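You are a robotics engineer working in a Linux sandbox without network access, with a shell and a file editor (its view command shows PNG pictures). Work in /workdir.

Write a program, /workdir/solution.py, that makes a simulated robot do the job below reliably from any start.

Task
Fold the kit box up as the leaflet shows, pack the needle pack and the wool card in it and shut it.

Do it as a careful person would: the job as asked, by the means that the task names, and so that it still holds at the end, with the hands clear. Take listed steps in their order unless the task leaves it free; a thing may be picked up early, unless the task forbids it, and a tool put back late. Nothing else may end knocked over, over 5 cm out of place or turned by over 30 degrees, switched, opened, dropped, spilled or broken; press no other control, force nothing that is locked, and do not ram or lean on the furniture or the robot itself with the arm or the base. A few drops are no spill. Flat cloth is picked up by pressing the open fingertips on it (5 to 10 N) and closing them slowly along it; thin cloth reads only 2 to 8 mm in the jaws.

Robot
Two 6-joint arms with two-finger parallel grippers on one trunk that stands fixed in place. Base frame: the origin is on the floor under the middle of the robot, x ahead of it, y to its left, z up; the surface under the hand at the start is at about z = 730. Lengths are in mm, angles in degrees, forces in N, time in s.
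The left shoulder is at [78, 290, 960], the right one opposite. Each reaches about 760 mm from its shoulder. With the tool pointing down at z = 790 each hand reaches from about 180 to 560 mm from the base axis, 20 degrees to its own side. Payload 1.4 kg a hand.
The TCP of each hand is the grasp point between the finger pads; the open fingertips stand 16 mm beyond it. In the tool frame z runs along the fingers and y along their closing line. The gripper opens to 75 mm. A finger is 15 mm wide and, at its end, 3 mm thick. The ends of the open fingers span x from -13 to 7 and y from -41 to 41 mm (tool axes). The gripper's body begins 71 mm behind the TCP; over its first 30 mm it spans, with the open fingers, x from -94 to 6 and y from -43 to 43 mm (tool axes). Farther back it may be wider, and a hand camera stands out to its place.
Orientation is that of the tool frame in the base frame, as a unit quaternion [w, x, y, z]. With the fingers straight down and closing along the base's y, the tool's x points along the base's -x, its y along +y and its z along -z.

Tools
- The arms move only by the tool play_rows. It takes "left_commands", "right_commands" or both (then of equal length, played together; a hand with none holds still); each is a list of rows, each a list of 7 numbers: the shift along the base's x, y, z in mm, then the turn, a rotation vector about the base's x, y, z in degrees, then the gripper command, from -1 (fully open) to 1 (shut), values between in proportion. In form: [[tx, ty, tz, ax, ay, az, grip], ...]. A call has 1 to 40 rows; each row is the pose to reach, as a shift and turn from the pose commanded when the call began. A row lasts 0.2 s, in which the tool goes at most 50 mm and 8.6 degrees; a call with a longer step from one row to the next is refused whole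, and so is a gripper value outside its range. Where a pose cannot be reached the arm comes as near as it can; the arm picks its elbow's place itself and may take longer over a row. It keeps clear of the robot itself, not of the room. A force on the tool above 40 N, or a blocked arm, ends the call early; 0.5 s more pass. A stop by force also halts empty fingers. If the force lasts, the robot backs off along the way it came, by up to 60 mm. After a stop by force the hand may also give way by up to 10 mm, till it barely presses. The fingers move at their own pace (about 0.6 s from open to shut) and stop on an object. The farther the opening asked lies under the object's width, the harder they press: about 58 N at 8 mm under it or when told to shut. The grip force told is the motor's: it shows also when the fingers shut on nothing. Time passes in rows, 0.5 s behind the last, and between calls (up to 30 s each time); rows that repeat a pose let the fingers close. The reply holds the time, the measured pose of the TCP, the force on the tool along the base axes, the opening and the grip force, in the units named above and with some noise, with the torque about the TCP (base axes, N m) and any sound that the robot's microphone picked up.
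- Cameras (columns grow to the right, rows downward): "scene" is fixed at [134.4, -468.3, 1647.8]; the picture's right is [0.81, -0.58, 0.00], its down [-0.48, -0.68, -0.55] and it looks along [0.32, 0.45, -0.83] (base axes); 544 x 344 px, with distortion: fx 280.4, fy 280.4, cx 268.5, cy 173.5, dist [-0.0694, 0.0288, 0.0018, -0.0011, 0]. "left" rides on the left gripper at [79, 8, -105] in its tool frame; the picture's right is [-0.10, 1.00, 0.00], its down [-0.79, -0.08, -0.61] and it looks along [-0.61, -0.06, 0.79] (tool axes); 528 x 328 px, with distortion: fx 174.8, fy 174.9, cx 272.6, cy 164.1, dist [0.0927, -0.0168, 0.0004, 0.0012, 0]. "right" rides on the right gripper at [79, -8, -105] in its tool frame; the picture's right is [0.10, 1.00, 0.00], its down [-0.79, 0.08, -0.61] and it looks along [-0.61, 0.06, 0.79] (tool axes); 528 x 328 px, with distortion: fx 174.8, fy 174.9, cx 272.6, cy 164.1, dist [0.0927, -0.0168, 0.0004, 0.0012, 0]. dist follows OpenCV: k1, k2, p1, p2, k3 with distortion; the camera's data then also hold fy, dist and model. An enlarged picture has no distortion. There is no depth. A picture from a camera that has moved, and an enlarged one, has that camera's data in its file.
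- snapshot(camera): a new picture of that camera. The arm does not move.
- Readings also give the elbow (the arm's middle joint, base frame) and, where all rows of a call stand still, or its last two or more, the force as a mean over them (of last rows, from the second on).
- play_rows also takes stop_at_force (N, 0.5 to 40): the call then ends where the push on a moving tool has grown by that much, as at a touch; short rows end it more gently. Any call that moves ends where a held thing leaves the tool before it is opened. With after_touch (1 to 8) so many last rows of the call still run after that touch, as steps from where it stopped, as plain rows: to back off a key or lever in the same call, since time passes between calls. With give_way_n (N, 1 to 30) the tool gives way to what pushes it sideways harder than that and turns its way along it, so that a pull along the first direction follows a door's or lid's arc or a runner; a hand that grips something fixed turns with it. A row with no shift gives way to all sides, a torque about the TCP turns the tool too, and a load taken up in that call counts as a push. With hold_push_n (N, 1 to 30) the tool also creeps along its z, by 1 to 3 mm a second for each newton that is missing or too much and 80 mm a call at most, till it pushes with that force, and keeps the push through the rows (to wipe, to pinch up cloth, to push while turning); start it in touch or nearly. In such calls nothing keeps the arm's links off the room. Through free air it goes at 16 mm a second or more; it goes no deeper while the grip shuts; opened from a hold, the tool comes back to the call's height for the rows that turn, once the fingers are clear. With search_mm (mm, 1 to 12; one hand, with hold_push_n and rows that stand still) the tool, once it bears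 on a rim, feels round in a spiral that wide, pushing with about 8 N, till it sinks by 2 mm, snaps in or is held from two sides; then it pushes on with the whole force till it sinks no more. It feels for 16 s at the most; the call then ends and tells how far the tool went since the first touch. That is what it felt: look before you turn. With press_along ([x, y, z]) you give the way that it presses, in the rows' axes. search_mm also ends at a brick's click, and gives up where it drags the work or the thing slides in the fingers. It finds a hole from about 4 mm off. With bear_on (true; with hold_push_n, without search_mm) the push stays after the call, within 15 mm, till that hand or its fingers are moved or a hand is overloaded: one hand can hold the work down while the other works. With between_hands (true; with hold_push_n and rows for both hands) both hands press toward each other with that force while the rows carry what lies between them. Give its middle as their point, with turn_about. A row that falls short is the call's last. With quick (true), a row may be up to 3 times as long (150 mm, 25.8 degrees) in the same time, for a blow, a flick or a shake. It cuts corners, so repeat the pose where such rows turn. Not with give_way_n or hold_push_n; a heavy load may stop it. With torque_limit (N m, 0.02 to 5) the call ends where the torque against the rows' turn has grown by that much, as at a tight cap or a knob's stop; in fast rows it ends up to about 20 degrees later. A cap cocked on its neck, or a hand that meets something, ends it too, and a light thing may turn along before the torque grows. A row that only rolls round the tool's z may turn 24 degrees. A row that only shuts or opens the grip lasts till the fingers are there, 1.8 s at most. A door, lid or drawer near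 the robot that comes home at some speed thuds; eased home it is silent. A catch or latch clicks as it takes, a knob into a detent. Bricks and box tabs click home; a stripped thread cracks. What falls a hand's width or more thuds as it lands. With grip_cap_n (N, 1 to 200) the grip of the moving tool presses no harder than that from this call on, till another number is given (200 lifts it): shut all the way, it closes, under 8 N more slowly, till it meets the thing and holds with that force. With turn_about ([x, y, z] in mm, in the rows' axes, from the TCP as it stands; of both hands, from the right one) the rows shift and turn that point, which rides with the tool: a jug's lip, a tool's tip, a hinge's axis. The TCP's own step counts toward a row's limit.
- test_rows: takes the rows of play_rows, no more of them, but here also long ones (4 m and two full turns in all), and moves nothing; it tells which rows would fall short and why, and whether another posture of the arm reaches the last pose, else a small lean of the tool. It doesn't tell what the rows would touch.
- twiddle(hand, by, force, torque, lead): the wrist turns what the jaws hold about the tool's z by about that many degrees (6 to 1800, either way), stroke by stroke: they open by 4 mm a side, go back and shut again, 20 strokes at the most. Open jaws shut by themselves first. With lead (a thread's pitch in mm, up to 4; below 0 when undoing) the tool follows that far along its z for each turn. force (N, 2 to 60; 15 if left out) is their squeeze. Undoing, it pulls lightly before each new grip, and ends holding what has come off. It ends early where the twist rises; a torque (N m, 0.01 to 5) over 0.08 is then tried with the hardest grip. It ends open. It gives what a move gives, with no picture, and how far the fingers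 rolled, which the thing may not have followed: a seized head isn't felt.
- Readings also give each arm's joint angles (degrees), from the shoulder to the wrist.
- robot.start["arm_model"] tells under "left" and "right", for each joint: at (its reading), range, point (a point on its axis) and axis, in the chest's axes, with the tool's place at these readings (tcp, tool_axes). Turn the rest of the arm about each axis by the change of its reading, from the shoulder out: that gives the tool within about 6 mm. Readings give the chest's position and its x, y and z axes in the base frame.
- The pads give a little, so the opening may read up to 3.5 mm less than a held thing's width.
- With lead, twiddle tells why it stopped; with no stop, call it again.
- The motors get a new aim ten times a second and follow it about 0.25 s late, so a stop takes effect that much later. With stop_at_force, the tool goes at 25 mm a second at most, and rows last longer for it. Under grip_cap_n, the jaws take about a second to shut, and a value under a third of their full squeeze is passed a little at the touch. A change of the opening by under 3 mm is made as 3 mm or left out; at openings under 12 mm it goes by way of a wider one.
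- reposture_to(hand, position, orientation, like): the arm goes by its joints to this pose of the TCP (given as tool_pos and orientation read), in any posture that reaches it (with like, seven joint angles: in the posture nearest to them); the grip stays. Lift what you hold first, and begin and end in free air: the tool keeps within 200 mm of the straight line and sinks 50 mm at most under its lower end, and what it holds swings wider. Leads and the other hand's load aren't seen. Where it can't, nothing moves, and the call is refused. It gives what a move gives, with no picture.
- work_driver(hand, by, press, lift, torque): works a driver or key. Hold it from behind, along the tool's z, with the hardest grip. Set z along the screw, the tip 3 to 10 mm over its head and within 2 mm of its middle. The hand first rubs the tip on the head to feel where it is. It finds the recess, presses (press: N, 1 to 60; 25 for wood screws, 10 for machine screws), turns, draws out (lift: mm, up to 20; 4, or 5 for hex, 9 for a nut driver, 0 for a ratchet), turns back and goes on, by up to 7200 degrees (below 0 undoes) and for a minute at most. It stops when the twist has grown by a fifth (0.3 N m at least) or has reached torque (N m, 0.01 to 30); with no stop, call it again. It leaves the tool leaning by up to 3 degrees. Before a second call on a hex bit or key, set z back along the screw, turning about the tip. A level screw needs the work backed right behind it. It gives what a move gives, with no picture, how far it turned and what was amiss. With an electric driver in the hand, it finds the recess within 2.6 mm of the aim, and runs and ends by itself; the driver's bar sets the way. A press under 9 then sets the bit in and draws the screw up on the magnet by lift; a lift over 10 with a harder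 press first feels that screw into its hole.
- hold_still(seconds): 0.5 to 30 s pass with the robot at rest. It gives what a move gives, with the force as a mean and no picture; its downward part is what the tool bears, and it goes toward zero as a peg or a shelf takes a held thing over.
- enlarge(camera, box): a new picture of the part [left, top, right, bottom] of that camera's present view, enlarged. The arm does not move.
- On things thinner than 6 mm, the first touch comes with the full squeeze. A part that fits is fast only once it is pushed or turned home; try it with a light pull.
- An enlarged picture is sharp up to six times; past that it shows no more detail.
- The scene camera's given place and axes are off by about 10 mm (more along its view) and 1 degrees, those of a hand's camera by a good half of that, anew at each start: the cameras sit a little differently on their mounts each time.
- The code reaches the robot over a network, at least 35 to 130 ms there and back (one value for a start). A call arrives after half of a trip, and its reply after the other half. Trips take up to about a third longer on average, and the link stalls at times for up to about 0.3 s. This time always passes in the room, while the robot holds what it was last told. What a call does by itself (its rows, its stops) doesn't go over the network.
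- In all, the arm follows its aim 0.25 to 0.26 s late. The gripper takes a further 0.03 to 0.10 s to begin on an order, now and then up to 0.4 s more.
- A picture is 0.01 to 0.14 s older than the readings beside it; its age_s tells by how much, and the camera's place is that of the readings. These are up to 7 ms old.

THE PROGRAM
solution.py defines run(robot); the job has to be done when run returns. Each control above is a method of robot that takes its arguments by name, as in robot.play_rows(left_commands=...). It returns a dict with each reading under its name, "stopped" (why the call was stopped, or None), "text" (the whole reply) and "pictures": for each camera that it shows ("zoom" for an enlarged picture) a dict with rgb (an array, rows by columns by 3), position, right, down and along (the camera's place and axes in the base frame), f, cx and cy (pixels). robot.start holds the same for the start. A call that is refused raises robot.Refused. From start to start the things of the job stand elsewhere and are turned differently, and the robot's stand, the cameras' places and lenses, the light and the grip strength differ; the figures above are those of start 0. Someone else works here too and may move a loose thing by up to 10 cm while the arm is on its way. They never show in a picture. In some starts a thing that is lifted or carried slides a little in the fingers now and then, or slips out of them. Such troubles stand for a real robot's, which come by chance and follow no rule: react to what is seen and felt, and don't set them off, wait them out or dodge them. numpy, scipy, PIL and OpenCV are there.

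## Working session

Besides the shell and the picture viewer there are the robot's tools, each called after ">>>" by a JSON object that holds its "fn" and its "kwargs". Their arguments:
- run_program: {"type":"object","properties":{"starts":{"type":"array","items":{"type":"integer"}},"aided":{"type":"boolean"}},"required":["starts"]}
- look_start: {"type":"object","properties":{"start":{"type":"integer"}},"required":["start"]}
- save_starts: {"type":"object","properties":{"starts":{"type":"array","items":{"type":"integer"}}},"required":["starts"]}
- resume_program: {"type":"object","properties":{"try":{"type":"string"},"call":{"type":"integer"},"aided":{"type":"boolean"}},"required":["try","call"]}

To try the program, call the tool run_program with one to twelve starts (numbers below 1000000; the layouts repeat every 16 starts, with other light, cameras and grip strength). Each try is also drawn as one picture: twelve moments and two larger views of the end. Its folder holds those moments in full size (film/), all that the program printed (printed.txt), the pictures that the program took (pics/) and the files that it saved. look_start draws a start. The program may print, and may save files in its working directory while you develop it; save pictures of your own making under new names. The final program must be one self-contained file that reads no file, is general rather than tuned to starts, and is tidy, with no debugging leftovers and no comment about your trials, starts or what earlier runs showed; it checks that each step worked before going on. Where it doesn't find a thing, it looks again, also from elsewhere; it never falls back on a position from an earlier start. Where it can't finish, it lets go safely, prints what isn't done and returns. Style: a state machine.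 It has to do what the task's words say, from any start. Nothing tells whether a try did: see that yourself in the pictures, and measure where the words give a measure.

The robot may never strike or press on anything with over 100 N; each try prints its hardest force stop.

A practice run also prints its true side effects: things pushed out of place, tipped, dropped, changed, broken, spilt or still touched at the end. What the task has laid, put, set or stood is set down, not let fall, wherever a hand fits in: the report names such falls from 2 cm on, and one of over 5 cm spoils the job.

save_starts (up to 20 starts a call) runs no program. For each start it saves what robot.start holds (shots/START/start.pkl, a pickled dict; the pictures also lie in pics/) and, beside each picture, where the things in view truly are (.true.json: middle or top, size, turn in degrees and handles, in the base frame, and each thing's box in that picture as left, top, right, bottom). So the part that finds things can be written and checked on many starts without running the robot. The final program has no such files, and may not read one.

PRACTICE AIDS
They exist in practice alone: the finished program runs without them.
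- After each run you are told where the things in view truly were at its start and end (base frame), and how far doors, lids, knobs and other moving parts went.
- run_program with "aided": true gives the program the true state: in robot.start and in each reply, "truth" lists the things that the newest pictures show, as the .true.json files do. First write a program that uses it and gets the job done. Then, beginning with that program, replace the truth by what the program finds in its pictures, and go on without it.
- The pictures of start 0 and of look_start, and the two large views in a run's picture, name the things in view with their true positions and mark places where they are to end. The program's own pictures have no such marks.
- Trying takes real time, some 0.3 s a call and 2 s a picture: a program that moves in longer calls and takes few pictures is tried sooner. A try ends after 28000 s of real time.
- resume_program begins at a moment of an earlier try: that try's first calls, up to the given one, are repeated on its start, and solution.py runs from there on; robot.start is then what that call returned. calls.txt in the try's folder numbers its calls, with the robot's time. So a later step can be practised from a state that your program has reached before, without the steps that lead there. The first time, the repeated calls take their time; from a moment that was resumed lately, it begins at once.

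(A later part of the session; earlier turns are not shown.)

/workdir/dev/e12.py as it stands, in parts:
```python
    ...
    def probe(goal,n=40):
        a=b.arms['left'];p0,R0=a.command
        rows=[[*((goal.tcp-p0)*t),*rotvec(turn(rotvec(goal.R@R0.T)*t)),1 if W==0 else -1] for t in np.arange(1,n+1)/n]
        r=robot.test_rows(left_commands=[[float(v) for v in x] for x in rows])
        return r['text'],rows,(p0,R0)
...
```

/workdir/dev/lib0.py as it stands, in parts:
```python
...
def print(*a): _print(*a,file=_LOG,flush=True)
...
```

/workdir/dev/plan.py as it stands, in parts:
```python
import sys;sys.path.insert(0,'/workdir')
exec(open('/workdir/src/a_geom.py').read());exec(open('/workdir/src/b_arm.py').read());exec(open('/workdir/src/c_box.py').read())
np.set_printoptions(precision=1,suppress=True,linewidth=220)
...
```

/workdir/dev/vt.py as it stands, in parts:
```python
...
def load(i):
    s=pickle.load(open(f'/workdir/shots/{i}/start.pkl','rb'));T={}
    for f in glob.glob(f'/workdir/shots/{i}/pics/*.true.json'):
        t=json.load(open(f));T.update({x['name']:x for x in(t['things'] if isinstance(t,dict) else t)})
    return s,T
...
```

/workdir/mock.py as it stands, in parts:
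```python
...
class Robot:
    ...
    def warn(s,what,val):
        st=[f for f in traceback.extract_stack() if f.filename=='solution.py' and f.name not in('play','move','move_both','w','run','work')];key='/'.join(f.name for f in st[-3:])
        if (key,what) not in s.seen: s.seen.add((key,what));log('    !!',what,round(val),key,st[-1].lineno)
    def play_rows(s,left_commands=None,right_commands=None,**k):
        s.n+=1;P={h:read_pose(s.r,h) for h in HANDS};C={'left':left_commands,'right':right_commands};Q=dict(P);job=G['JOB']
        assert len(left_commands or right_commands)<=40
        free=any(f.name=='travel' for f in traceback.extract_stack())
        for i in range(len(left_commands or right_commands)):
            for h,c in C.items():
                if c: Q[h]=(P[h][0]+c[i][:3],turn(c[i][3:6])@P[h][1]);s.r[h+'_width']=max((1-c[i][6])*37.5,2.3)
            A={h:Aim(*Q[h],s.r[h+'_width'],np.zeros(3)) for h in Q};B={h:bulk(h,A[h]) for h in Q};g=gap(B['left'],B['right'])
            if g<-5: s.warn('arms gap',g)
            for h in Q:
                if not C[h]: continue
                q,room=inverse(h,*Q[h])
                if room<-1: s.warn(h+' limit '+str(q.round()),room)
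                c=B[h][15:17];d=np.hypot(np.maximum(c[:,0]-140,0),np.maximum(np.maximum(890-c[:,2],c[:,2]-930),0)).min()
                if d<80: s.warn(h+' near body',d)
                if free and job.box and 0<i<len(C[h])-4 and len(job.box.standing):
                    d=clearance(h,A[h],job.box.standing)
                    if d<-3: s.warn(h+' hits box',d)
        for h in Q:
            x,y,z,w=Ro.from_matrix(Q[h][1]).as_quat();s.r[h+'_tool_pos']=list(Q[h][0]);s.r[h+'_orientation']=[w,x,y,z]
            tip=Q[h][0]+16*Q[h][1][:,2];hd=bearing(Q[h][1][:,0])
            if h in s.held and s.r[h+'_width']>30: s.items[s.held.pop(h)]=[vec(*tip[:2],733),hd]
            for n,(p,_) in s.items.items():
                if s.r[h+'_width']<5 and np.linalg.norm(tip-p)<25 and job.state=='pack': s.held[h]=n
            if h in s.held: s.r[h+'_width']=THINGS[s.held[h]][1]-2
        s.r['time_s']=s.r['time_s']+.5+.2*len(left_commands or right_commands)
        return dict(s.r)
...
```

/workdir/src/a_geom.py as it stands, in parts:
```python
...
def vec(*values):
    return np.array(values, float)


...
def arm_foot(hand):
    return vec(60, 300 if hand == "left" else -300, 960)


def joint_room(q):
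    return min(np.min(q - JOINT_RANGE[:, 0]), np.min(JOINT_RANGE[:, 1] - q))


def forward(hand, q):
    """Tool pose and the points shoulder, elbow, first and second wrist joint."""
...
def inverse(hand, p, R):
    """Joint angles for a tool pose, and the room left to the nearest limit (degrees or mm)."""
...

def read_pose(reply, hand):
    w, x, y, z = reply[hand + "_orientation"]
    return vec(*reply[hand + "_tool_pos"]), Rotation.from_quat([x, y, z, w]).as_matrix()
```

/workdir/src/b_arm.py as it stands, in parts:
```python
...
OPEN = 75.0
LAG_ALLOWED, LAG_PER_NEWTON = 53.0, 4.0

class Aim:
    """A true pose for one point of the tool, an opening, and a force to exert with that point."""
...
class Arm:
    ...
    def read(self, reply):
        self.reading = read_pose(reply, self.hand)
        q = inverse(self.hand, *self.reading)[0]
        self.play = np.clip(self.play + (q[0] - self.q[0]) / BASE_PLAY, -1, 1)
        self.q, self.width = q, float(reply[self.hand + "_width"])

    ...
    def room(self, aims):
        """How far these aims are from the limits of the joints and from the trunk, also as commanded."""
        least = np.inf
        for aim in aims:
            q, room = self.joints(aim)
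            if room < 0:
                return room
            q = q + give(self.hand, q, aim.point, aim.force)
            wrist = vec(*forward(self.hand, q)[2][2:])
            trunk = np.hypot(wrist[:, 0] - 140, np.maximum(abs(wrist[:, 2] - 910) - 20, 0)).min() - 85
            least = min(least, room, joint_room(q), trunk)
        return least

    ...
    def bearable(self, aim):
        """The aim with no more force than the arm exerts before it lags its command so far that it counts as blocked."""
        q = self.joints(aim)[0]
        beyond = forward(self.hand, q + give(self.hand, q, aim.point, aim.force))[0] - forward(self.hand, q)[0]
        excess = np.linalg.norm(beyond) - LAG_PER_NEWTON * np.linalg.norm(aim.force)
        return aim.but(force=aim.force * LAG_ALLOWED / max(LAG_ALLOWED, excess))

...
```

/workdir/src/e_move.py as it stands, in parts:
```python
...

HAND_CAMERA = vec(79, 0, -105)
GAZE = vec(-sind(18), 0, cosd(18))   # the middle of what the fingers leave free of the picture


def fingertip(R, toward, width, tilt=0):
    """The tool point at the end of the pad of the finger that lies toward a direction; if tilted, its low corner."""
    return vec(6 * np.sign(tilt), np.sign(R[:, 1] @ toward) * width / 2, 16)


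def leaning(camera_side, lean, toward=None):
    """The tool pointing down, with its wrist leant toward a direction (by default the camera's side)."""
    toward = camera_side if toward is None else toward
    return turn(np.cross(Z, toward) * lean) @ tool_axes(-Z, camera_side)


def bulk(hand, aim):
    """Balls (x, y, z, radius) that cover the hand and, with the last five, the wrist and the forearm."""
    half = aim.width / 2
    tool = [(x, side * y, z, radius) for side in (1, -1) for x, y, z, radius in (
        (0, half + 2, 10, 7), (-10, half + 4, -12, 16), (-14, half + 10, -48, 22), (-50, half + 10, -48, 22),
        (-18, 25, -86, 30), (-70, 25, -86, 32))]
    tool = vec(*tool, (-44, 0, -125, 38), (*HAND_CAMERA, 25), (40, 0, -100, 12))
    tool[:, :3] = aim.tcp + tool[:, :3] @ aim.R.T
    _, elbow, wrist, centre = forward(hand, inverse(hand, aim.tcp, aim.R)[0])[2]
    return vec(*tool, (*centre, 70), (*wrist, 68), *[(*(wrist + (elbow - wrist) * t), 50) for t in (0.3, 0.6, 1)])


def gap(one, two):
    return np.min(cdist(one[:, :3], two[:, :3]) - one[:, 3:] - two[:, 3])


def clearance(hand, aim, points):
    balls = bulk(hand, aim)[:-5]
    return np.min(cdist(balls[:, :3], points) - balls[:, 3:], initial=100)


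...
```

View /workdir/v/a.png

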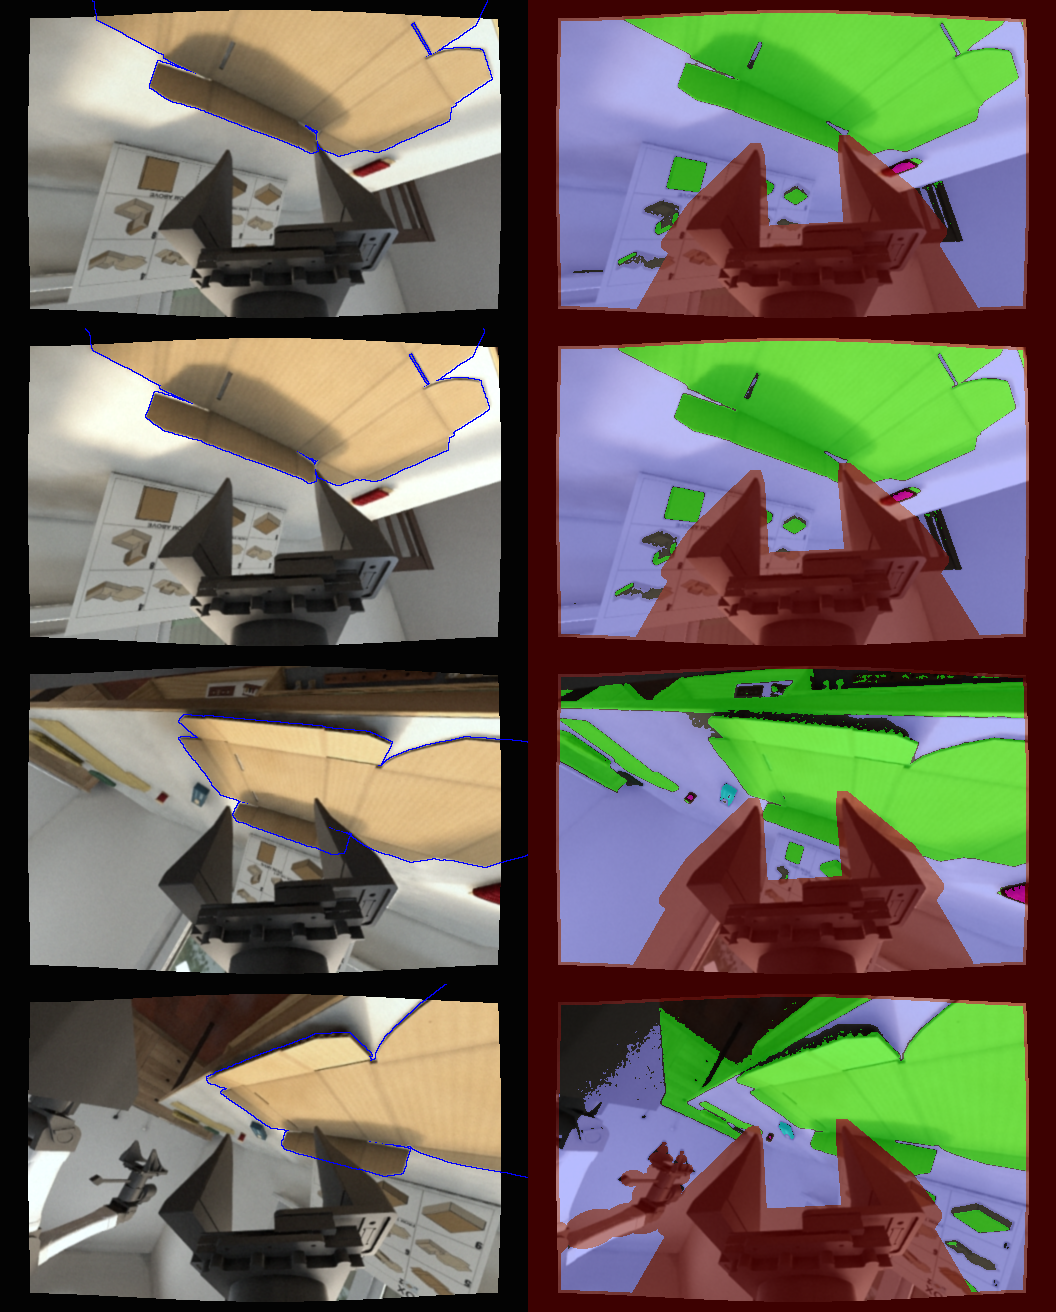

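```bash
cd /workdir && cat > t20.py <<'EOF'
import pickle,numpy as np,collections,re
from scipy.optimize import minimize,differential_evolution
exec(open('src/a_geom.py').read())
np.set_printoptions(precision=1,suppress=True,linewidth=200)
D=pickle.load(open('runs/071_start15/probe.pkl','rb'))
W=[];y=[];Q=[]
for h,p,R,t in D:
    q,_=inverse(h,p,R);_,_,(s,e,w,c)=forward(h,q);m=vec(1,1 if h=='left' else -1,1)
    W.append([e*m,w*m,c*m,(p+R@vec(-44,0,-125))*m,(p+R@vec(79,0,-105))*m,p*m,(p+R@vec(-44,0,-70))*m]);y.append(0 if 'body' not in t else 2 if 'another posture' in t else 1);Q.append(q)
W=np.array(W);y=np.array(y);Q=np.array(Q)
im=np.full((900,1600,3),255,'u1')
for j,k in enumerate((1,2,4,3)):
    for i,ax in enumerate((2,1)):
        ox,oy=400*j,450*i
        for g in range(100,400,50): cv2.line(im,(ox+g-20,oy),(ox+g-20,oy+440),(220,220,220));cv2.putText(im,str(g),(ox+g-32,oy+445),0,.35,(0,0,0))
        f=(lambda v:int(oy+440-(v-720))) if ax==2 else (lambda v:int(oy+440-(v+200)*.6))
        for g in (range(750,1150,50) if ax==2 else range(-200,550,100)): cv2.line(im,(ox+30,f(g)),(ox+390,f(g)),(220,220,220));cv2.putText(im,str(g),(ox,f(g)),0,.35,(0,0,0))
        for w,c in zip(W[:,k],y): cv2.circle(im,(int(ox+w[0]-20),f(w[ax])),2,[(0,160,0),(0,0,255),(255,0,0)][c],-1)
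        cv2.putText(im,['','wrist','centre','motor','camera'][k],(ox+200,oy+14),0,.5,(0,0,0))
cv2.imwrite('v/a.png',im)
pickle.dump((W,y,Q),open('/tmp/W.pkl','wb'))
EOF
python3 t20.py
```

```text
(no output)
```

View /workdir/v/a.png

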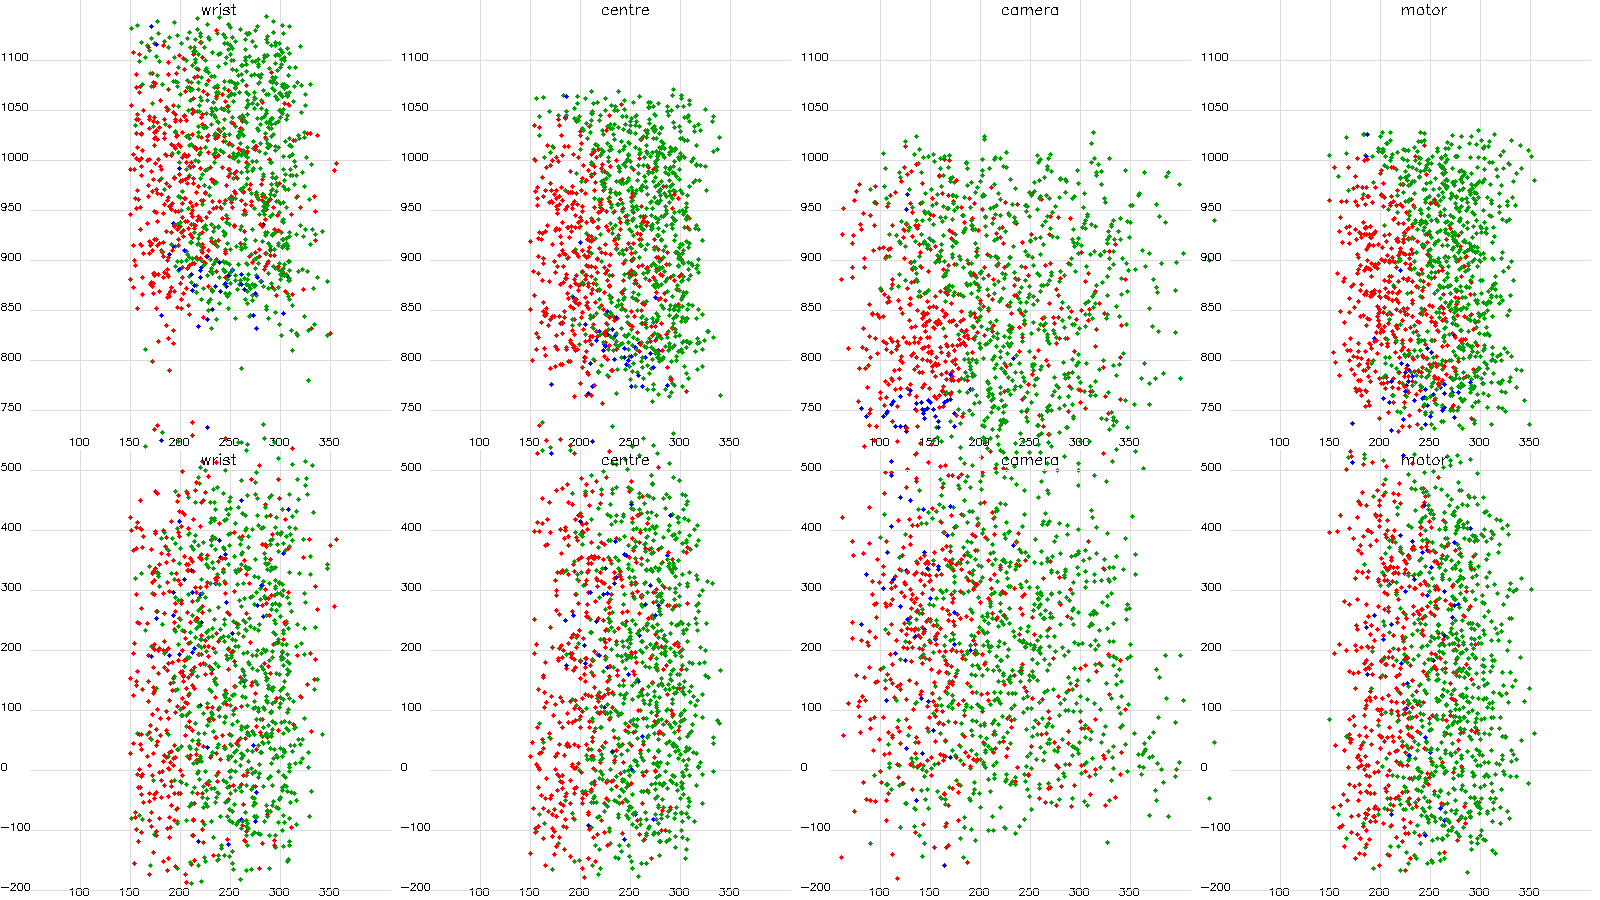

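```bash
cd /workdir && cat > t21.py <<'EOF'
import pickle,numpy as np
from scipy.optimize import minimize,differential_evolution
np.set_printoptions(precision=1,suppress=True,linewidth=200)
W,y,Q=pickle.load(open('/tmp/W.pkl','rb'));k=y<2;W,y,Q=W[k],y[k],Q[k]
def seg(a,b,n=6): return np.stack([a+(b-a)*t for t in np.linspace(0,1,n)],1)
E,Wr,C,M,Cam,P,G=[W[:,i] for i in range(7)]
parts=[seg(E,Wr,12),seg(Wr,C,3),seg(C,G,5),Cam[:,None]]
def dist(v,S):
    xb,zb,hz=v[:3]
    return np.hypot(np.maximum(S[...,0]-xb,0),np.maximum(abs(S[...,2]-zb)-hz,0)).min(1)
def margin(v): return np.stack([dist(v,S)-r for S,r in zip(parts,v[3:7])],1)
def loss(v):
    m=margin(v).min(1)*(1-2*y);return np.sum(np.minimum(np.logaddexp(0,-m/4),4))
r=differential_evolution(loss,[(60,200),(850,980),(0,80)]+[(10,130)]*4,seed=0,maxiter=120,popsize=14,tol=1e-3)
print(r.x,r.fun);m=margin(r.x);mm=m.min(1)
print('missed blocked',((mm>0)&(y==1)).sum(),'false blocked',((mm<0)&(y==0)).sum(),np.bincount(m.argmin(1)[y==1]))
for i in np.flatnonzero((mm>8)&(y==1))[:30]: print(m[i],'q',Q[i],'c',C[i],'cam',Cam[i],'e',E[i])
print('false');
for i in np.flatnonzero((mm<-8)&(y==0))[:10]: print(m[i],'q',Q[i],'c',C[i],'cam',Cam[i])
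EOF
python3 t21.py
```

```text
[170.5 850.   41.3  30.   34.2  55.7  10. ] 404.65096481591985
missed blocked 70 false blocked 81 [  5  15 326  85]
[181.5 112.6  19.1  51.8] q [-16.   28.9 125.3  69.6  86.5 -48.2] c [307.6 370.8 943.8] cam [182.  426.1 952. ] e [ 201.8  340.5 1191.2]
[177.3 107.7  23.2  55. ] q [ 10.9  -2.8 142.7  45.8  82.3  11.1] c [ 259.7  261.5 1001.7] cam [130.1 254.2 956.3] e [  67.   298.6 1223.7]
[72.2 67.5 45.2 33.7] q [ 35.8  45.8 135.9  -1.4  85.2   9.2] c [272.2 146.7 824. ] cam [159.1 197.9 764.9] e [ 229.6  177.5 1144.1]
[83.1 74.4 42.5 10.4] q [ 47.2  51.3 117.1  20.9  73.5   3.8] c [279.1  63.6 824.4] cam [172.1 142.  788.3] e [ 213.8  134.1 1124.9]
[73.3 70.5 48.3 20.1] q [ 54.6  53.4 106.8  19.2  86.6  94.3] c [275.5  -3.2 833.6] cam [178.4 -84.2 779.6] e [ 194.4  110.9 1117.4]
[38.9 29.9  8.  16.9] q [ -6.3  38.1 157.2 -15.   96.5  -0.3] c [234.6 319.2 842. ] cam [111.2 313.3 781.7] e [ 241.9  320.  1167.7]
[43.5 39.3 34.9 35.3] q [-14.7  36.8 155.5 -30.8 118.2  -4.3] c [261.  352.6 849.5] cam [154.3 363.1 763.4] e [ 232.3  345.1 1171.4]
[143.3  96.6  16.9  20.4] q [ 22.7  37.1 128.3  45.   55.9  22.8] c [301.3 198.8 885.1] cam [171.3 173.1 921.7] e [ 225.4  230.7 1170.5]
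[26.9 22.7 11.7 27.3] q [ 37.   39.3 150.6 -24.3  90.2  70.7] c [237.9 166.  841.5] cam [149.1  87.8 771.3] e [ 209.5  187.4 1164.3]
[200.1 123.4  19.  111.7] q [  2.4  -0.1 136.7  67.3 114.1   6.5] c [ 261.6  291.5 1020. ] cam [ 125.4  309.6 1013. ] e [  79.6  299.2 1224. ]
[201.1 129.7  36.   65.8] q [ -1.5 -21.2 145.7  48.2  87.4  -3.3] c [ 229.7  304.5 1044.1] cam [115.8 305.9 967.1] e [ -15.6  298.  1206.1]
[94.9 57.4  8.4 98.7] q [-37.7  49.3 125.5  44.4  87.2  69.1] c [262.1 456.1 836.5] cam [279.2 320.5 821.1] e [ 234.3  434.6 1132. ]
[87.6 82.1 60.7 33.2] q [ 29.1  45.4 136.1  -0.1  91.9  19. ] c [286.9 173.9 825.3] cam [165.4 198.  765.5] e [ 241.8  198.9 1145.3]
[76.5 76.7 52.9 31.8] q [61.1 72.7 63.2 66.2 97.  89. ] c [ 281.4 -101.   836.4] cam [ 166.3 -129.7  766.9] e [ 191.5   61.9 1038.6]
[149.6  80.4  12.8  28.2] q [ 11.5  -3.2 149.4  37.7  97.1  -8.1] c [242.9 262.8 980.2] cam [124.9 312.2 929.5] e [  65.2  298.9 1223.6]
[167.   90.6  19.3  62.8] q [ 33.5  -5.7 144.   54.6 127.4  18. ] c [ 214.5  197.8 1008.1] cam [110.  275.6 964.1] e [  54.9  303.4 1222.7]
[89.9 55.  33.2  8.4] q [-21.7  51.6 136.9  19.9  47.3 -25.1] c [259.7 379.3 808. ] cam [134.2 325.9 790.3] e [ 271.   383.8 1123.8]
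[32.6 25.1 16.4 33.1] q [ -1.6  30.6 162.9 -35.3  84.3 -33.4] c [242.6 305.1 866.7] cam [170.8 364.4 765.6] e [ 214.4  304.3 1187.2]
[148.2  97.1  16.7  28.3] q [ 28.6  35.6 124.8  50.1  64.8  31.5] c [301.5 168.3 900.7] cam [169.2 144.5 929.6] e [ 212.5  216.8 1174.7]
[82.6 69.8 50.4  8.4] q [ 45.7  27.7 136.5 -16.8  92.9  58.4] c [274.4  80.4 912.4] cam [188.9  22.6 821.4] e [ 159.8  197.8 1193.7]
[185.4 109.1  10.8  14.6] q [ 19.1 -23.5 149.9  70.2 123.9  97.2] c [ 179.4  258.6 1034.4] cam [139.  201.7 915.9] e [ -20.5  327.9 1202.1]
[188.7 112.8   8.2  71.8] q [69.5 40.4 76.  71.5 95.7 52.3] c [ 209.8 -100.  1033. ] cam [ 95.3 -52.9 973.2] e [ 127.   121.1 1161.1]
[216.8 145.   48.3  87.1] q [ -5.3 -18.  140.7  53.3  86.4  15.4] c [ 241.4  316.7 1056. ] cam [131.1 270.  988.4] e [  -1.4  294.4 1211. ]
[90.6 86.4 66.8 31.6] q [-12.5  42.6 142.7  -7.4  95.3  -7. ] c [293.  351.6 831.3] cam [171.5 345.7 767.1] e [ 254.1  343.  1154.2]
[91.6 80.8 59.2 23.7] q [60.6 67.3 67.8 59.9 98.1 98.9] c [ 285.5 -100.9  859.8] cam [ 187.4 -154.2  779.5] e [ 189.2   70.3 1061.9]
[183.  110.   11.8  78.8] q [  6.5  19.3 131.5  65.2  89.9 -26.5] c [294.3 273.1 965.2] cam [176.2 341.9 980. ] e [ 166.4  287.8 1209.2]
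[46.8 42.6 23.7 11.1] q [-16.   40.4 153.  -17.1 102.5 -42.3] c [249.8 354.4 835.6] cam [139.3 420.6 787.6] e [ 243.6  352.6 1161.2]
[176.3 109.3  31.3  13.3] q [  5.3  28.4 128.9  62.  116.4  63.7] c [308.  277.2 932.5] cam [193.8 215.9 886.5] e [ 204.9  286.7 1192.2]
[144.1  76.7  15.   26.6] q [-23.9   6.2 144.2  38.8  85.3  28.8] c [252.1 385.2 966.5] cam [172.6 279.8 927.9] e [ 104.5  319.8 1222.4]
[137.1 107.7  83.   19.1] q [-14.3  64.1 120.   34.   56.4 -21.3] c [306.7 363.1 768.8] cam [173.1 332.3 779.7] e [ 309.5  363.8 1075.3]
false
[130.7  98.1  57.6 -10. ] q [53.1 47.  96.2 40.4 79.  54.5] c [302.  -22.6 906.3] cam [169.7 -29.6 869.6]
[154.4  82.1 -27.5 106. ] q [-65.   13.5 124.4  65.   82.5  51.6] c [ 170.6  537.4 1007.6] cam [226.9 412.8 992.7]
[117.4  60.4  26.3 -10. ] q [-34.4   7.4 147.8  15.9  85.9  11.8] c [243.4 425.8 951.7] cam [169.4 339.4 874.4]
[ 69.9  13.7  -7.8 -10. ] q [ 52.4  29.4 134.   31.7 118.4  -3.4] c [217.4  95.6 901.3] cam [165.2 221.7 884.3]
[ -3.6  -5.4 -26.8  49.8] q [ 72.9  85.2  43.2  84.4 127.8 -17.6] c [ 199.3 -151.6  815.4] cam [230.3 -24.3 857.1]
[ 17.6 -10.6 -32.1 147.2] q [ 73.5  68.4  65.5  55.7 112.2 -95.2] c [ 194.1 -151.7  858. ] cam [ 327.7 -121.6  845.7]
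[  7.    1.3 -20.2  55.6] q [-48.2  43.7 146.   -8.9  89.4  48.7] c [206.  463.5 825.9] cam [220.8 340.3 766.5]
[ 10.   -5.  -26.5  62.1] q [ 57.1  43.7 134.4  12.2 106.6 -48.8] c [199.7  83.7 835.9] cam [242.6 213.1 818.3]
[  3.5 -12.6 -34.   74.9] q [-50.6  39.3 148.5  -3.4  83.6  68.5] c [192.2 460.7 840.2] cam [254.3 346.5 795.3]
[134.1  64.9  15.8 -10. ] q [ 62.7  27.  112.4  32.9 102.3  66.3] c [222.5 -15.4 975.7] cam [119.1 -26.4 885.7]
```

```bash
cd /workdir && cat > t21.py <<'EOF'
import pickle,numpy as np
from scipy.optimize import minimize,differential_evolution
exec(open('src/a_geom.py').read())
np.set_printoptions(precision=0,suppress=True,linewidth=200)
D=pickle.load(open('runs/071_start15/probe.pkl','rb'))
rows=[]
for h,p,R,t in D:
    if 'another posture' in t: continue
    q,_=inverse(h,p,R);_,_,(s,e,w,c)=forward(h,q);m=vec(1,1 if h=='left' else -1,1)
    rows.append((s*m,e*m,w*m,c*m,p*m,R[:,0]*m,R[:,2]*m,q,int('body' in t)))
S,E,Wr,C,P,RX,RZ,Q,y=map(np.array,zip(*rows))
def seg(a,b,n=6): return np.stack([a+(b-a)*t for t in np.linspace(0,1,n)],1)
def tool(x,z): return (P+x*RX+z*RZ)[:,None]
WC=seg(Wr,C,3);FA=seg(E,Wr,10);UA=seg(S,E,8)
def box(v,T): return np.hypot(np.maximum(T[...,0]-v[0],0),np.maximum(T[...,2]-v[1],0)).min(1)
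def margin(v):
    cam=tool(v[2],v[3]);mot=tool(-44,-125)
    return np.stack([box(v,FA)-v[4],box(v,WC)-v[5],box(v,mot)-v[6],box(v,cam)-v[7],
      np.linalg.norm(cam[:,0]-(60,300,v[8]),axis=1)-v[9],np.linalg.norm(C-(60,300,v[8]),axis=1)-v[10],np.linalg.norm(cam-UA,axis=2).min(1)-v[11],np.linalg.norm(cam-FA,axis=2).min(1)-v[12]],1)
def loss(v):
    m=margin(v).min(1)*(1-2*y);return np.sum(np.minimum(np.logaddexp(0,-m/4),4))
r=differential_evolution(loss,[(60,200),(850,980),(30,120),(-150,-60)]+[(10,130)]*4+[(900,1050),(20,200),(20,250),(10,200),(10,200)],seed=0,maxiter=150,popsize=10,tol=1e-3)
r=minimize(loss,r.x,method='Powell')
print(r.x,r.fun);m=margin(r.x);mm=m.min(1)
print('missed blocked',((mm>0)&(y==1)).sum(),'false blocked',((mm<0)&(y==0)).sum(),np.bincount(m.argmin(1)[y==1]))
Cam=tool(79,-105)[:,0]
for i in np.flatnonzero((mm>8)&(y==1))[:22]: print(m[i],'q',Q[i],'c',C[i],'cam',Cam[i],'p',P[i])
print('false');
for i in np.flatnonzero((mm<-8)&(y==0))[:10]: print(m[i],'q',Q[i],'c',C[i],'cam',Cam[i])
EOF
python3 t21.py
```

```text
[ 144.  897.  108. -149.   50.   50.   91.    7. 1000.   73.  133.   46. -321.] 383.4139360974891
missed blocked 59 false blocked 72 [  1   5 319  88  11   1   6]
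[179. 121.  47. 103. 129. 130. 113. 477.] q [-16.  29. 125.  70.  86. -48.] c [308. 371. 944.] cam [182. 426. 952.] p [169. 355. 843.]
[127.  79.  15. 202. 255. 168. 250. 513.] q [ 47.  27. 123.  44.  75. -87.] c [264.  85. 942.] cam [319. 177. 856.] p [233. 118. 776.]
[140.  81.  14. 104.  29.  73.  38. 464.] q [  4.  11. 144.  45.  68.  26.] c [261. 287. 954.] cam [140. 222. 956.] p [169. 212. 829.]
[152.  89.  17.  94. 269. 238. 215. 494.] q [62. 34. 95. 70. 92. 68.] c [ 237.  -27. 1000.] cam [107. -24. 954.] p [171.  18. 847.]
[ 71.  58.   9. 222. 297. 105. 289. 533.] q [  29.   18.  153.   -7.   45. -115.] c [251. 193. 906.] cam [341. 183. 803.] p [258.  86. 772.]
[145.  86.  20.  70. 223. 112. 217. 515.] q [ -17.   33.  133.   61.   73. -104.] c [279. 368. 910.] cam [204. 446. 824.] p [168. 326. 784.]
[ 87.  86.  31.  14. 164. 234. 146. 496.] q [ 47.  51. 117.  21.  74.   4.] c [279.  64. 824.] cam [172. 142. 788.] p [196.  80. 675.]
[163.  95.  16.  94.  59.  71.  72. 497.] q [-19.   5. 139.  60. 106.  45.] c [253. 366. 991.] cam [168. 266. 951.] p [155. 349. 850.]
[136.  88.  28.  18. 169. 127. 166. 503.] q [ 23.  32. 133.  47.  95.  67.] c [282. 206. 901.] cam [168. 138. 865.] p [176. 224. 766.]
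[110.  97.  29.  49. 395. 312. 226. 463.] q [58. 63. 73. 76. 62. 82.] c [291. -63. 883.] cam [ 169. -126.  894.] p [153. -65. 779.]
[146. 108.  41.  75.  91. 152.  68. 454.] q [ 23.  37. 128.  45.  56.  23.] c [301. 199. 885.] cam [171. 173. 922.] p [168. 138. 795.]
[171. 107.  27. 138. 242. 253. 221. 515.] q [ 64.  27.  98.  48.  66. -50.] c [ 227.  -48. 1030.] cam [252.  39. 926.] p [189. -57. 862.]
[140.  91.  21.  87. 194. 128. 187. 502.] q [ -1.  41. 134.  49.  86. -77.] c [284. 305. 867.] cam [214. 419. 835.] p [159. 333. 751.]
[114.  81.  15. 202. 357. 265. 333. 531.] q [ 58.  39. 104.  29.  53. -79.] c [268. -34. 937.] cam [316.   2. 813.] p [221. -82. 779.]
[164.  93.  15. 109.  73.  73.  91. 491.] q [ 47.  -7. 139.  51.  92.  46.] c [ 201.  152. 1028.] cam [ 77. 158. 969.] p [154. 165. 863.]
[ 77.  58.   9.  31. 146. 207. 135. 500.] q [ 54.  37. 122.  21.  78. -11.] c [251.  41. 890.] cam [187. 144. 824.] p [203.  59. 725.]
[117.  78.  15.  33. 154. 239. 130. 481.] q [ 56.  37. 108.  37.  62.   6.] c [266.  -3. 935.] cam [163.  77. 890.] p [171.  -9. 791.]
[149. 108.  41.  83. 118. 159.  91. 454.] q [ 29.  36. 125.  50.  65.  31.] c [301. 168. 901.] cam [169. 144. 930.] p [166. 138. 798.]
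[158.  90.  18. 109. 134. 137. 132. 498.] q [ 58.  14. 120.  73. 108.  57.] c [ 201.   71. 1025.] cam [ 80. 114. 975.] p [162. 163. 885.]
[171. 102.  26. 113. 279. 295. 187. 482.] q [69. 40. 76. 71. 96. 52.] c [ 210. -100. 1033.] cam [ 95. -53. 973.] p [175. -60. 869.]
[110.  74.  15. 211. 277. 125. 270. 512.] q [-28.  30. 138.  33. 105. 113.] c [267. 411. 892.] cam [323. 335. 792.] p [226. 393. 726.]
[174. 110.  35.  97. 155. 127. 143. 490.] q [ 31.  24. 123.  77.  96.  62.] c [283. 168. 974.] cam [153. 127. 961.] p [158. 218. 866.]
false
[133.  64. -14. 169. 143. 129. 132. 473.] q [-65.  13. 124.  65.  83.  52.] c [ 171.  537. 1008.] cam [227. 413. 993.]
[ -3.   6. -17.  60. 301. 374.  71. 382.] q [ 73.  85.  43.  84. 128. -18.] c [ 199. -152.  815.] cam [230. -24. 857.]
[ 14.   0. -28. 190. 450. 359. 268. 472.] q [ 73.  68.  66.  56. 112. -95.] c [ 194. -152.  858.] cam [ 328. -122.  846.]
[ 90.  34. -20. 174. 283. 241. 253. 477.] q [ 70.  28. 116.   8. 109. -75.] c [185. -51. 969.] cam [304.  10. 937.]
[ 13.  12. -29.  74. 178. 146. 166. 497.] q [-48.  44. 146.  -9.  89.  49.] c [206. 463. 826.] cam [221. 340. 767.]
[ 15.   6. -29.  93. 164. 172. 155. 483.] q [ 57.  44. 134.  12. 107. -49.] c [200.  84. 836.] cam [243. 213. 818.]
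[  5.  -1. -41. 116. 188. 129. 181. 491.] q [-51.  39. 148.  -3.  84.  68.] c [192. 461. 840.] cam [254. 347. 795.]
[ 55.  44. -11.   5. 173. 162. 158. 507.] q [ 32.  54. 143.  -7.  72. -30.] c [237. 190. 791.] cam [157. 286. 733.]
[ 44.   4. -21. 115. 127.  56. 136. 467.] q [-35.  10. 165.  -8.  64.  82.] c [196. 396. 911.] cam [261. 275. 905.]
[ 77.  20. -17.  46.  43. 123.  38. 498.] q [ 53.  26. 132.  51. 129.  23.] c [206. 103. 927.] cam [126. 214. 914.]
```

```bash
cd /workdir && python3 - <<'EOF'
import re
s=open('t21.py').read()
a=s.index('def box(');b=s.index("r=minimize")
s=s[:a]+'''def box(v,T): return np.hypot(np.maximum(T[...,0]-v[0],0),np.maximum(np.maximum(T[...,2]-v[1],v[2]-T[...,2]),0)).min(1)
CAM=tool(79,-105);MOT=tool(-44,-125);GB=tool(-44,-80);FB=tool(-30,-45);TP=tool(0,0)
def margin(v):
    return np.stack([box(v,T)-r for T,r in zip((FA,WC,MOT,GB,FB,TP,CAM),v[3:10])]+[np.linalg.norm(CAM[:,0]-(60,300,v[10]),axis=1)-v[11],np.linalg.norm(CAM-UA,axis=2).min(1)-v[12]],1)
def loss(v):
    m=margin(v).min(1)*(1-2*y);return np.sum(np.minimum(np.logaddexp(0,-m/4),4))
r=differential_evolution(loss,[(60,170),(850,980),(600,920)]+[(10,130)]*7+[(900,1050),(20,200),(10,200)],seed=1,maxiter=200,popsize=10,tol=1e-3)
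'''+s[b:]
open('t21.py','w').write(s)
EOF
python3 t21.py
```

```text
[151. 833. 792.  71.  43.  49.  65.  78.  43.  34. 884.  81.  64.] 153.10015827848434
missed blocked 28 false blocked 30 [ 34  12  14  23 153  46 135   5   9]
[140.  95.  59.  22.  13.  78. 136. 242. 199.] q [ 72.  30. 109.  38. 119. -55.] c [171. -43. 970.] cam [262.  60. 961.] p [272.   9. 840.]
[131.  92.  56.  18.  15.  82. 160. 240. 240.] q [ 57.  19. 131.  27.  98. -94.] c [215.  63. 952.] cam [329. 126. 908.] p [276.  91. 794.]
[ 95.  81.  54.  22.  12.  66. 156. 234. 261.] q [  29.   18.  153.   -7.   45. -115.] c [251. 193. 906.] cam [341. 183. 803.] p [258.  86. 772.]
[154. 115.  76.  32.  19.  82. 169. 362. 284.] q [ 68.  43.  85.  47.  93. -82.] c [ 225. -104.  972.] cam [336. -45. 916.] p [276. -90. 808.]
[151. 114.  77.  37.  23.  83. 143. 156. 152.] q [-34. -12. 157.  20.  82.  93.] c [202. 398. 981.] cam [291. 300. 941.] p [276. 367. 829.]
[ 64.  43.  36.  39.  37.  87.   8.  64. 108.] q [-27.  18. 166. -25.  63.  44.] c [212. 379. 894.] cam [191. 252. 845.] p [276. 297. 756.]
[195. 155. 116.  65.  19.  10. 109. 126.  99.] q [ 58.  14. 120.  73. 108.  57.] c [ 201.   71. 1025.] cam [ 80. 114. 975.] p [162. 163. 885.]
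[136. 100.  61.  20.  12.  74. 166. 266. 271.] q [  55.   24.  126.   31.   87. -103.] c [235.  55. 948.] cam [345. 101. 880.] p [267.  68. 780.]
false
[130.  97.  64.  26. -10.  -6.  52. 219. 157.] q [ 63.  49.  85.  78. 101.  49.] c [239. -56. 942.] cam [119.   8. 919.]
[120.  84.  47.  11. -17.  -3.   5.  16.  58.] q [-24.   2. 158.  16.  90. -32.] c [218. 370. 941.] cam [100. 388. 872.]
[ 19.  -1.  -9. -11.   0.  71.  83. 146. 183.] q [ 54.  44. 138.  20. 104. -71.] c [193. 118. 834.] cam [267. 233. 820.]
[117.  84.  51.  19. -15.  -3.   6. 144. 160.] q [ 49.  33. 124.  43.  93.  56.] c [251.  81. 912.] cam [119.  83. 873.]
[150. 113.  77.  37.  -1.  -8.  48.  19.  24.] q [-18.  25. 137.  44.  76. -10.] c [281. 372. 919.] cam [149. 335. 915.]
[190. 145.  99.  41. -10. -24.  61.  91.  96.] q [  1.  16. 135.  71. 107.  81.] c [275. 296. 974.] cam [196. 199. 917.]
[-57. -29.  44.  70.  84. 155.  65. 173. 211.] q [-66.  67. 127.  -8.  51.  57.] c [162. 533. 738.] cam [245. 426. 763.]
[158. 115.  83.  42.   0.  -9.  72.   7. -10.] q [-20.  16. 141.  57.  52. -30.] c [253. 369. 953.] cam [122. 332. 939.]
[110.  94.  76.  58.  34.  63. -21. 131. 165.] q [-30.  29. 141.  12.  91. -56.] c [276. 424. 889.] cam [164. 478. 831.]
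[147. 107.  68.  24. -14.  -9.  35.  77.  88.] q [ 44.  11. 140.  33.  94.  41.] c [228. 135. 962.] cam [106. 150. 901.]
```

```bash
cd /workdir && python3 - <<'EOF'
s=open('t21.py').read()
s=s.replace("R[:,2]*m,q,","R[:,2]*m,R[:,1]*m,q,").replace("RX,RZ,Q,y","RX,RZ,RY,Q,y")
a=s.index('def box(');b=s.index("r=minimize")
s=s[:a]+'''def box(v,T): return np.hypot(np.maximum(T[...,0]-v[0],0),np.maximum(np.maximum(T[...,2]-v[1],v[2]-T[...,2]),0)).min(1)
def pair(x,yy,z): return np.stack([P+x*RX+k*yy*RY+z*RZ for k in(1,-1)],1)
CAM=tool(79,-105);MOT=tool(-44,-125);G1=pair(-70,25,-86);G2=pair(-18,25,-86);F1=pair(-50,47,-48);F2=pair(-14,47,-48);TP=pair(0,39,10)
def margin(v):
    return np.stack([box(v,T)-r for T,r in zip((FA,WC,MOT,G1,G2,F1,F2,TP,CAM),v[3:12])]+[np.linalg.norm(CAM[:,0]-(60,300,v[12]),axis=1)-v[13],np.linalg.norm(CAM-UA,axis=2).min(1)-v[14]],1)
def loss(v):
    m=margin(v).min(1)*(1-2*y);return np.sum(np.minimum(np.logaddexp(0,-m/3),4))
r=differential_evolution(loss,[(100,190),(780,950),(700,900)]+[(0,110)]*9+[(850,1050),(20,150),(10,120)],seed=1,maxiter=220,popsize=9,tol=1e-3)
'''+s[b:]
open('t21.py','w').write(s)
EOF
python3 t21.py
```

```text
[146. 830. 795.  77.  44.  46.  39.  36.  43.  37.  31.  39. 898.  87.  68.] 118.75934842734948
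missed blocked 20 false blocked 21 [ 37  11  10  22   6  61  43  73 144  15   9]
[129.  96.  64.  20.  65.  14.  51.  81. 160. 234. 236.] q [ 57.  19. 131.  27.  98. -94.] c [215.  63. 952.] cam [329. 126. 908.] p [276.  91. 794.]
[ 93.  86.  63.  21.  63.  10.  46.  71. 156. 232. 258.] q [  29.   18.  153.   -7.   45. -115.] c [251. 193. 906.] cam [341. 183. 803.] p [258.  86. 772.]
[151. 119.  84.  38.  77.  19.  55.  79. 170. 355. 280.] q [ 68.  43.  85.  47.  93. -82.] c [ 225. -104.  972.] cam [336. -45. 916.] p [276. -90. 808.]
[148. 118.  85.  40.  69.  14.  41.  72. 144. 148. 148.] q [-34. -12. 157.  20.  82.  93.] c [202. 398. 981.] cam [291. 300. 941.] p [276. 367. 829.]
[ 61.  48.  45.  58.  40.  52.  43.  94.   9.  62. 104.] q [-27.  18. 166. -25.  63.  44.] c [212. 379. 894.] cam [191. 252. 845.] p [276. 297. 756.]
[202. 163. 128. 122.  93.  80.  66.  16.  47.  41.  51.] q [ 19. -23. 150.  70. 124.  97.] c [ 179.  259. 1034.] cam [139. 202. 916.] p [159. 326. 877.]
[134. 104.  69.  25.  70.  16.  55.  77. 167. 261. 268.] q [  55.   24.  126.   31.   87. -103.] c [235.  55. 948.] cam [345. 101. 880.] p [267.  68. 780.]
false
[-58. -25.  51. 106.  87. 127. 117. 173.  65. 174. 207.] q [-66.  67. 127.  -8.  51.  57.] c [162. 533. 738.] cam [245. 426. 763.]
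[157. 119.  91.  84.  50.  42.  15.  -5.  70.  -6. -13.] q [-20.  16. 141.  57.  52. -30.] c [253. 369. 953.] cam [122. 332. 939.]
[109.  99.  84. 101.  58.  71.  45.  75. -21. 130. 161.] q [-30.  29. 141.  12.  91. -56.] c [276. 424. 889.] cam [164. 478. 831.]
```

```bash
cd /workdir && cat > t22.py <<'EOF'
import pickle,numpy as np
from scipy.optimize import minimize,differential_evolution
for f in 'a_geom b_arm c_box d_see e_move'.split(): exec(open(f'src/{f}.py').read())
np.set_printoptions(precision=0,suppress=True,linewidth=200)
D=[d for d in pickle.load(open('runs/071_start15/probe.pkl','rb')) if 'another posture' not in d[3]]
B=np.array([bulk(h,Aim(p,R,75,np.zeros(3))) for h,p,R,t in D]);y=np.array(['body' in d[3] for d in D])*1
P=np.array([d[1] for d in D]);RR=np.array([d[2] for d in D]);F=np.array([arm_foot(d[0]) for d in D])
def box(v,T): return np.hypot(np.maximum(T[...,0]-v[0],0),np.maximum(np.maximum(T[...,2]-v[1],v[2]-T[...,2]),0))
def margin(v):
    m=box(v,B)-B[...,3]
    ex=np.stack([P+RR@vec(v[3],k*v[4],v[5]) for k in(1,-1)],1)
    return np.column_stack([m[:,:15].min(1)-v[7],m[:,15:17].min(1)-v[8],m[:,17:].min(1)-v[9],box(v,ex).min(1)-v[6],np.linalg.norm(B[:,13,:3]-F-(0,0,v[10]),axis=1)-v[11]])
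def loss(v):
    m=margin(v).min(1)*(1-2*y);return np.sum(np.minimum(np.logaddexp(0,-m/3),4))
r=differential_evolution(loss,[(100,190),(780,950),(700,900),(-130,-50),(0,70),(-130,0),(0,80),(-10,30),(-40,30),(-20,40),(-120,60),(30,150)],seed=1,maxiter=200,popsize=9,tol=1e-3)
r=minimize(loss,r.x,method='Powell')
print(r.x,r.fun);m=margin(r.x);mm=m.min(1)
print('missed blocked',((mm>0)&(y==1)).sum(),'false blocked',((mm<0)&(y==0)).sum(),np.bincount(m.argmin(1)[y==1]))
print(np.sort(mm[(mm>0)&(y==1)]),np.sort(mm[(mm<0)&(y==0)]))
EOF
python3 t22.py
```

```text
[153. 840. 791. -78.  39. -51.  35.   7. -15.  -8. -16.  90.] 151.0044201153978
missed blocked 27 false blocked 35 [302  63   0  47  19]
[ 1.  1.  1.  1.  1.  1.  1.  2.  2.  2.  2.  3.  3.  3.  3.  3.  4.  4.  4.  4.  5.  5.  6.  6. 10. 13. 23.] [-41. -22. -20. -18. -16. -15. -15. -10. -10. -10. -10.  -9.  -9.  -8.  -7.  -7.  -6.  -6.  -5.  -4.  -4.  -4.  -2.  -2.  -2.  -1.  -1.  -1.  -1.  -1.  -1.  -0.  -0.  -0.  -0.]
```

```bash
cd /workdir && python3 - <<'EOF'
import re
def sub(f,a,b):
    s=open(f).read();assert s.count(a)==1,(f,a,s.count(a));open(f,'w').write(s.replace(a,b))
# bulk and trunk go to the geometry
s=open('src/e_move.py').read()
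a=s.index('def bulk(hand, aim):');b=s.index('def clearance(')
open('src/e_move.py','w').write((s[:a]+s[b:]).replace("HAND_CAMERA = vec(79, 0, -105)\n",""))
sub('src/a_geom.py','def read_pose(reply, hand):','''HAND_CAMERA = vec(79, 0, -105)
FINGER_BALLS = vec((0, 2, 10, 7), (-10, 4, -12, 16), (-14, 10, -48, 22), (-50, 10, -48, 22), (-72, 3, -60, 24))
PALM_BALLS = vec((-18, 25, -86, 30), (-18, -25, -86, 30), (-70, 25, -86, 32), (-70, -25, -86, 32),
                 (-44, 0, -125, 38), (*HAND_CAMERA, 25), (40, 0, -100, 12))


def cover(p, R, points, width):
    """Balls (x, y, z, radius) that cover a hand and, with the last five, its wrist and forearm."""
    finger = FINGER_BALLS + (0, width / 2, 0, 0)
    balls = np.vstack([finger, finger * (1, -1, 1, 1), PALM_BALLS])
    balls[:, :3] = p + balls[:, :3] @ R.T
    _, elbow, wrist, centre = points
    return np.vstack([balls, (*centre, 70), (*wrist, 68), *[(*(wrist + (elbow - wrist) * t), 50) for t in (0.3, 0.6, 1)]])


def bulk(hand, aim):
    return cover(aim.tcp, aim.R, forward(hand, inverse(hand, aim.tcp, aim.R)[0])[2], aim.width)


def gap(one, two):
    return np.min(cdist(one[:, :3], two[:, :3]) - one[:, 3:] - two[:, 3])


def trunk_gap(hand, balls):
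    """How far an arm keeps from the trunk's beam and from its own shoulder."""
    beam = np.hypot(np.maximum(balls[:, 0] - 161, 0), np.maximum(abs(balls[:, 2] - 815) - 27, 0))
    return min(np.min(beam - np.minimum(balls[:, 3], 48)), gap(balls[:-5], vec((*(arm_foot(hand) - 15 * Z), 68))))


def read_pose(reply, hand):''')
sub('src/b_arm.py','''            wrist = vec(*forward(self.hand, q)[2][2:])
            trunk = np.hypot(wrist[:, 0] - 140, np.maximum(abs(wrist[:, 2] - 910) - 20, 0)).min() - 85
            least = min(least, room, joint_room(q), trunk)
''','''            least = min(least, room, joint_room(q), trunk_gap(self.hand, cover(*forward(self.hand, q), aim.width)))
''')
sub('src/b_arm.py','LAG_ALLOWED, LAG_PER_NEWTON = 53.0, 4.0','LAG_ALLOWED, LAG_PER_NEWTON = 47.0, 4.0')
sub('src/b_arm.py','''"""The aim with no more force than the arm exerts before it lags its command so far that it counts as blocked."""''','''"""The aim with no more force than the arm exerts before its lag makes it count as blocked."""''')
sub('mock.py','''c=B[h][15:17];d=np.hypot(np.maximum(c[:,0]-140,0),np.maximum(np.maximum(890-c[:,2],c[:,2]-930),0)).min()
                if d<80: s.warn(h+' near body',d)''','''d=trunk_gap(h,B[h])
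                if d<-2: s.warn(h+' near body',d)''')
EOF
cat > t22.py <<'EOF'
import pickle,numpy as np
for f in 'a_geom b_arm'.split(): exec(open(f'src/{f}.py').read())
np.set_printoptions(precision=0,suppress=True,linewidth=200)
D=[d for d in pickle.load(open('runs/071_start15/probe.pkl','rb')) if 'another posture' not in d[3]]
mm=np.array([trunk_gap(h,bulk(h,Aim(p,R,75,np.zeros(3)))) for h,p,R,t in D]);y=np.array(['body' in d[3] for d in D])*1
print(np.sort(mm[(mm>0)&(y==1)]),np.sort(mm[(mm<0)&(y==0)]))
EOF
python3 t22.py; cat t15.py
```

```text
[ 0.  0.  0.  0.  1.  1.  1.  1.  1.  1.  1.  2.  2.  2.  2.  2.  3.  3.  3.  3.  3.  3.  3.  4.  4.  4.  5.  6.  7.  7.  9. 10. 10. 10. 11. 19.] [-44. -23. -22. -19. -17. -16. -13. -11. -10. -10.  -9.  -8.  -8.  -6.  -5.  -4.  -4.  -4.  -4.  -3.  -3.  -3.  -3.  -3.  -2.  -2.  -1.  -1.  -1.  -1.  -1.  -1.  -1.  -0.  -0.  -0.]
exec(open('t12.py').read().split("if __name__")[0])
class R: start=s
j=Folder(R)
def cell(box,name,spots,hands,peak):
    j.box=box
    try: h,k=j.plan_stroke(name,hands,spots,peak,99)
    except Trouble: return '       -        '
    a=j.arms[h];L=[a.bearable(x) for x in[k.opened,*k.way]]
    return f"{h[0]}{'+' if k.side@(box.back+box.away)>0 else '-'} t{k.tilt:2d} r{k.roll:2.0f} N{-L[-1].force[2]:2.0f} m{a.room(L):2.0f}"
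if __name__=='__main__':
  for name in('right side','left side'):
    for y in(40,110):
        print(name,y)
        for x in(365,385,405,435):
            print(x,' | '.join(cell(Box(x,y,0).but({name:a}),name,[v*Y for v in(-25,0,25)],HANDS,158) for a in(0,29,50,78)))
```

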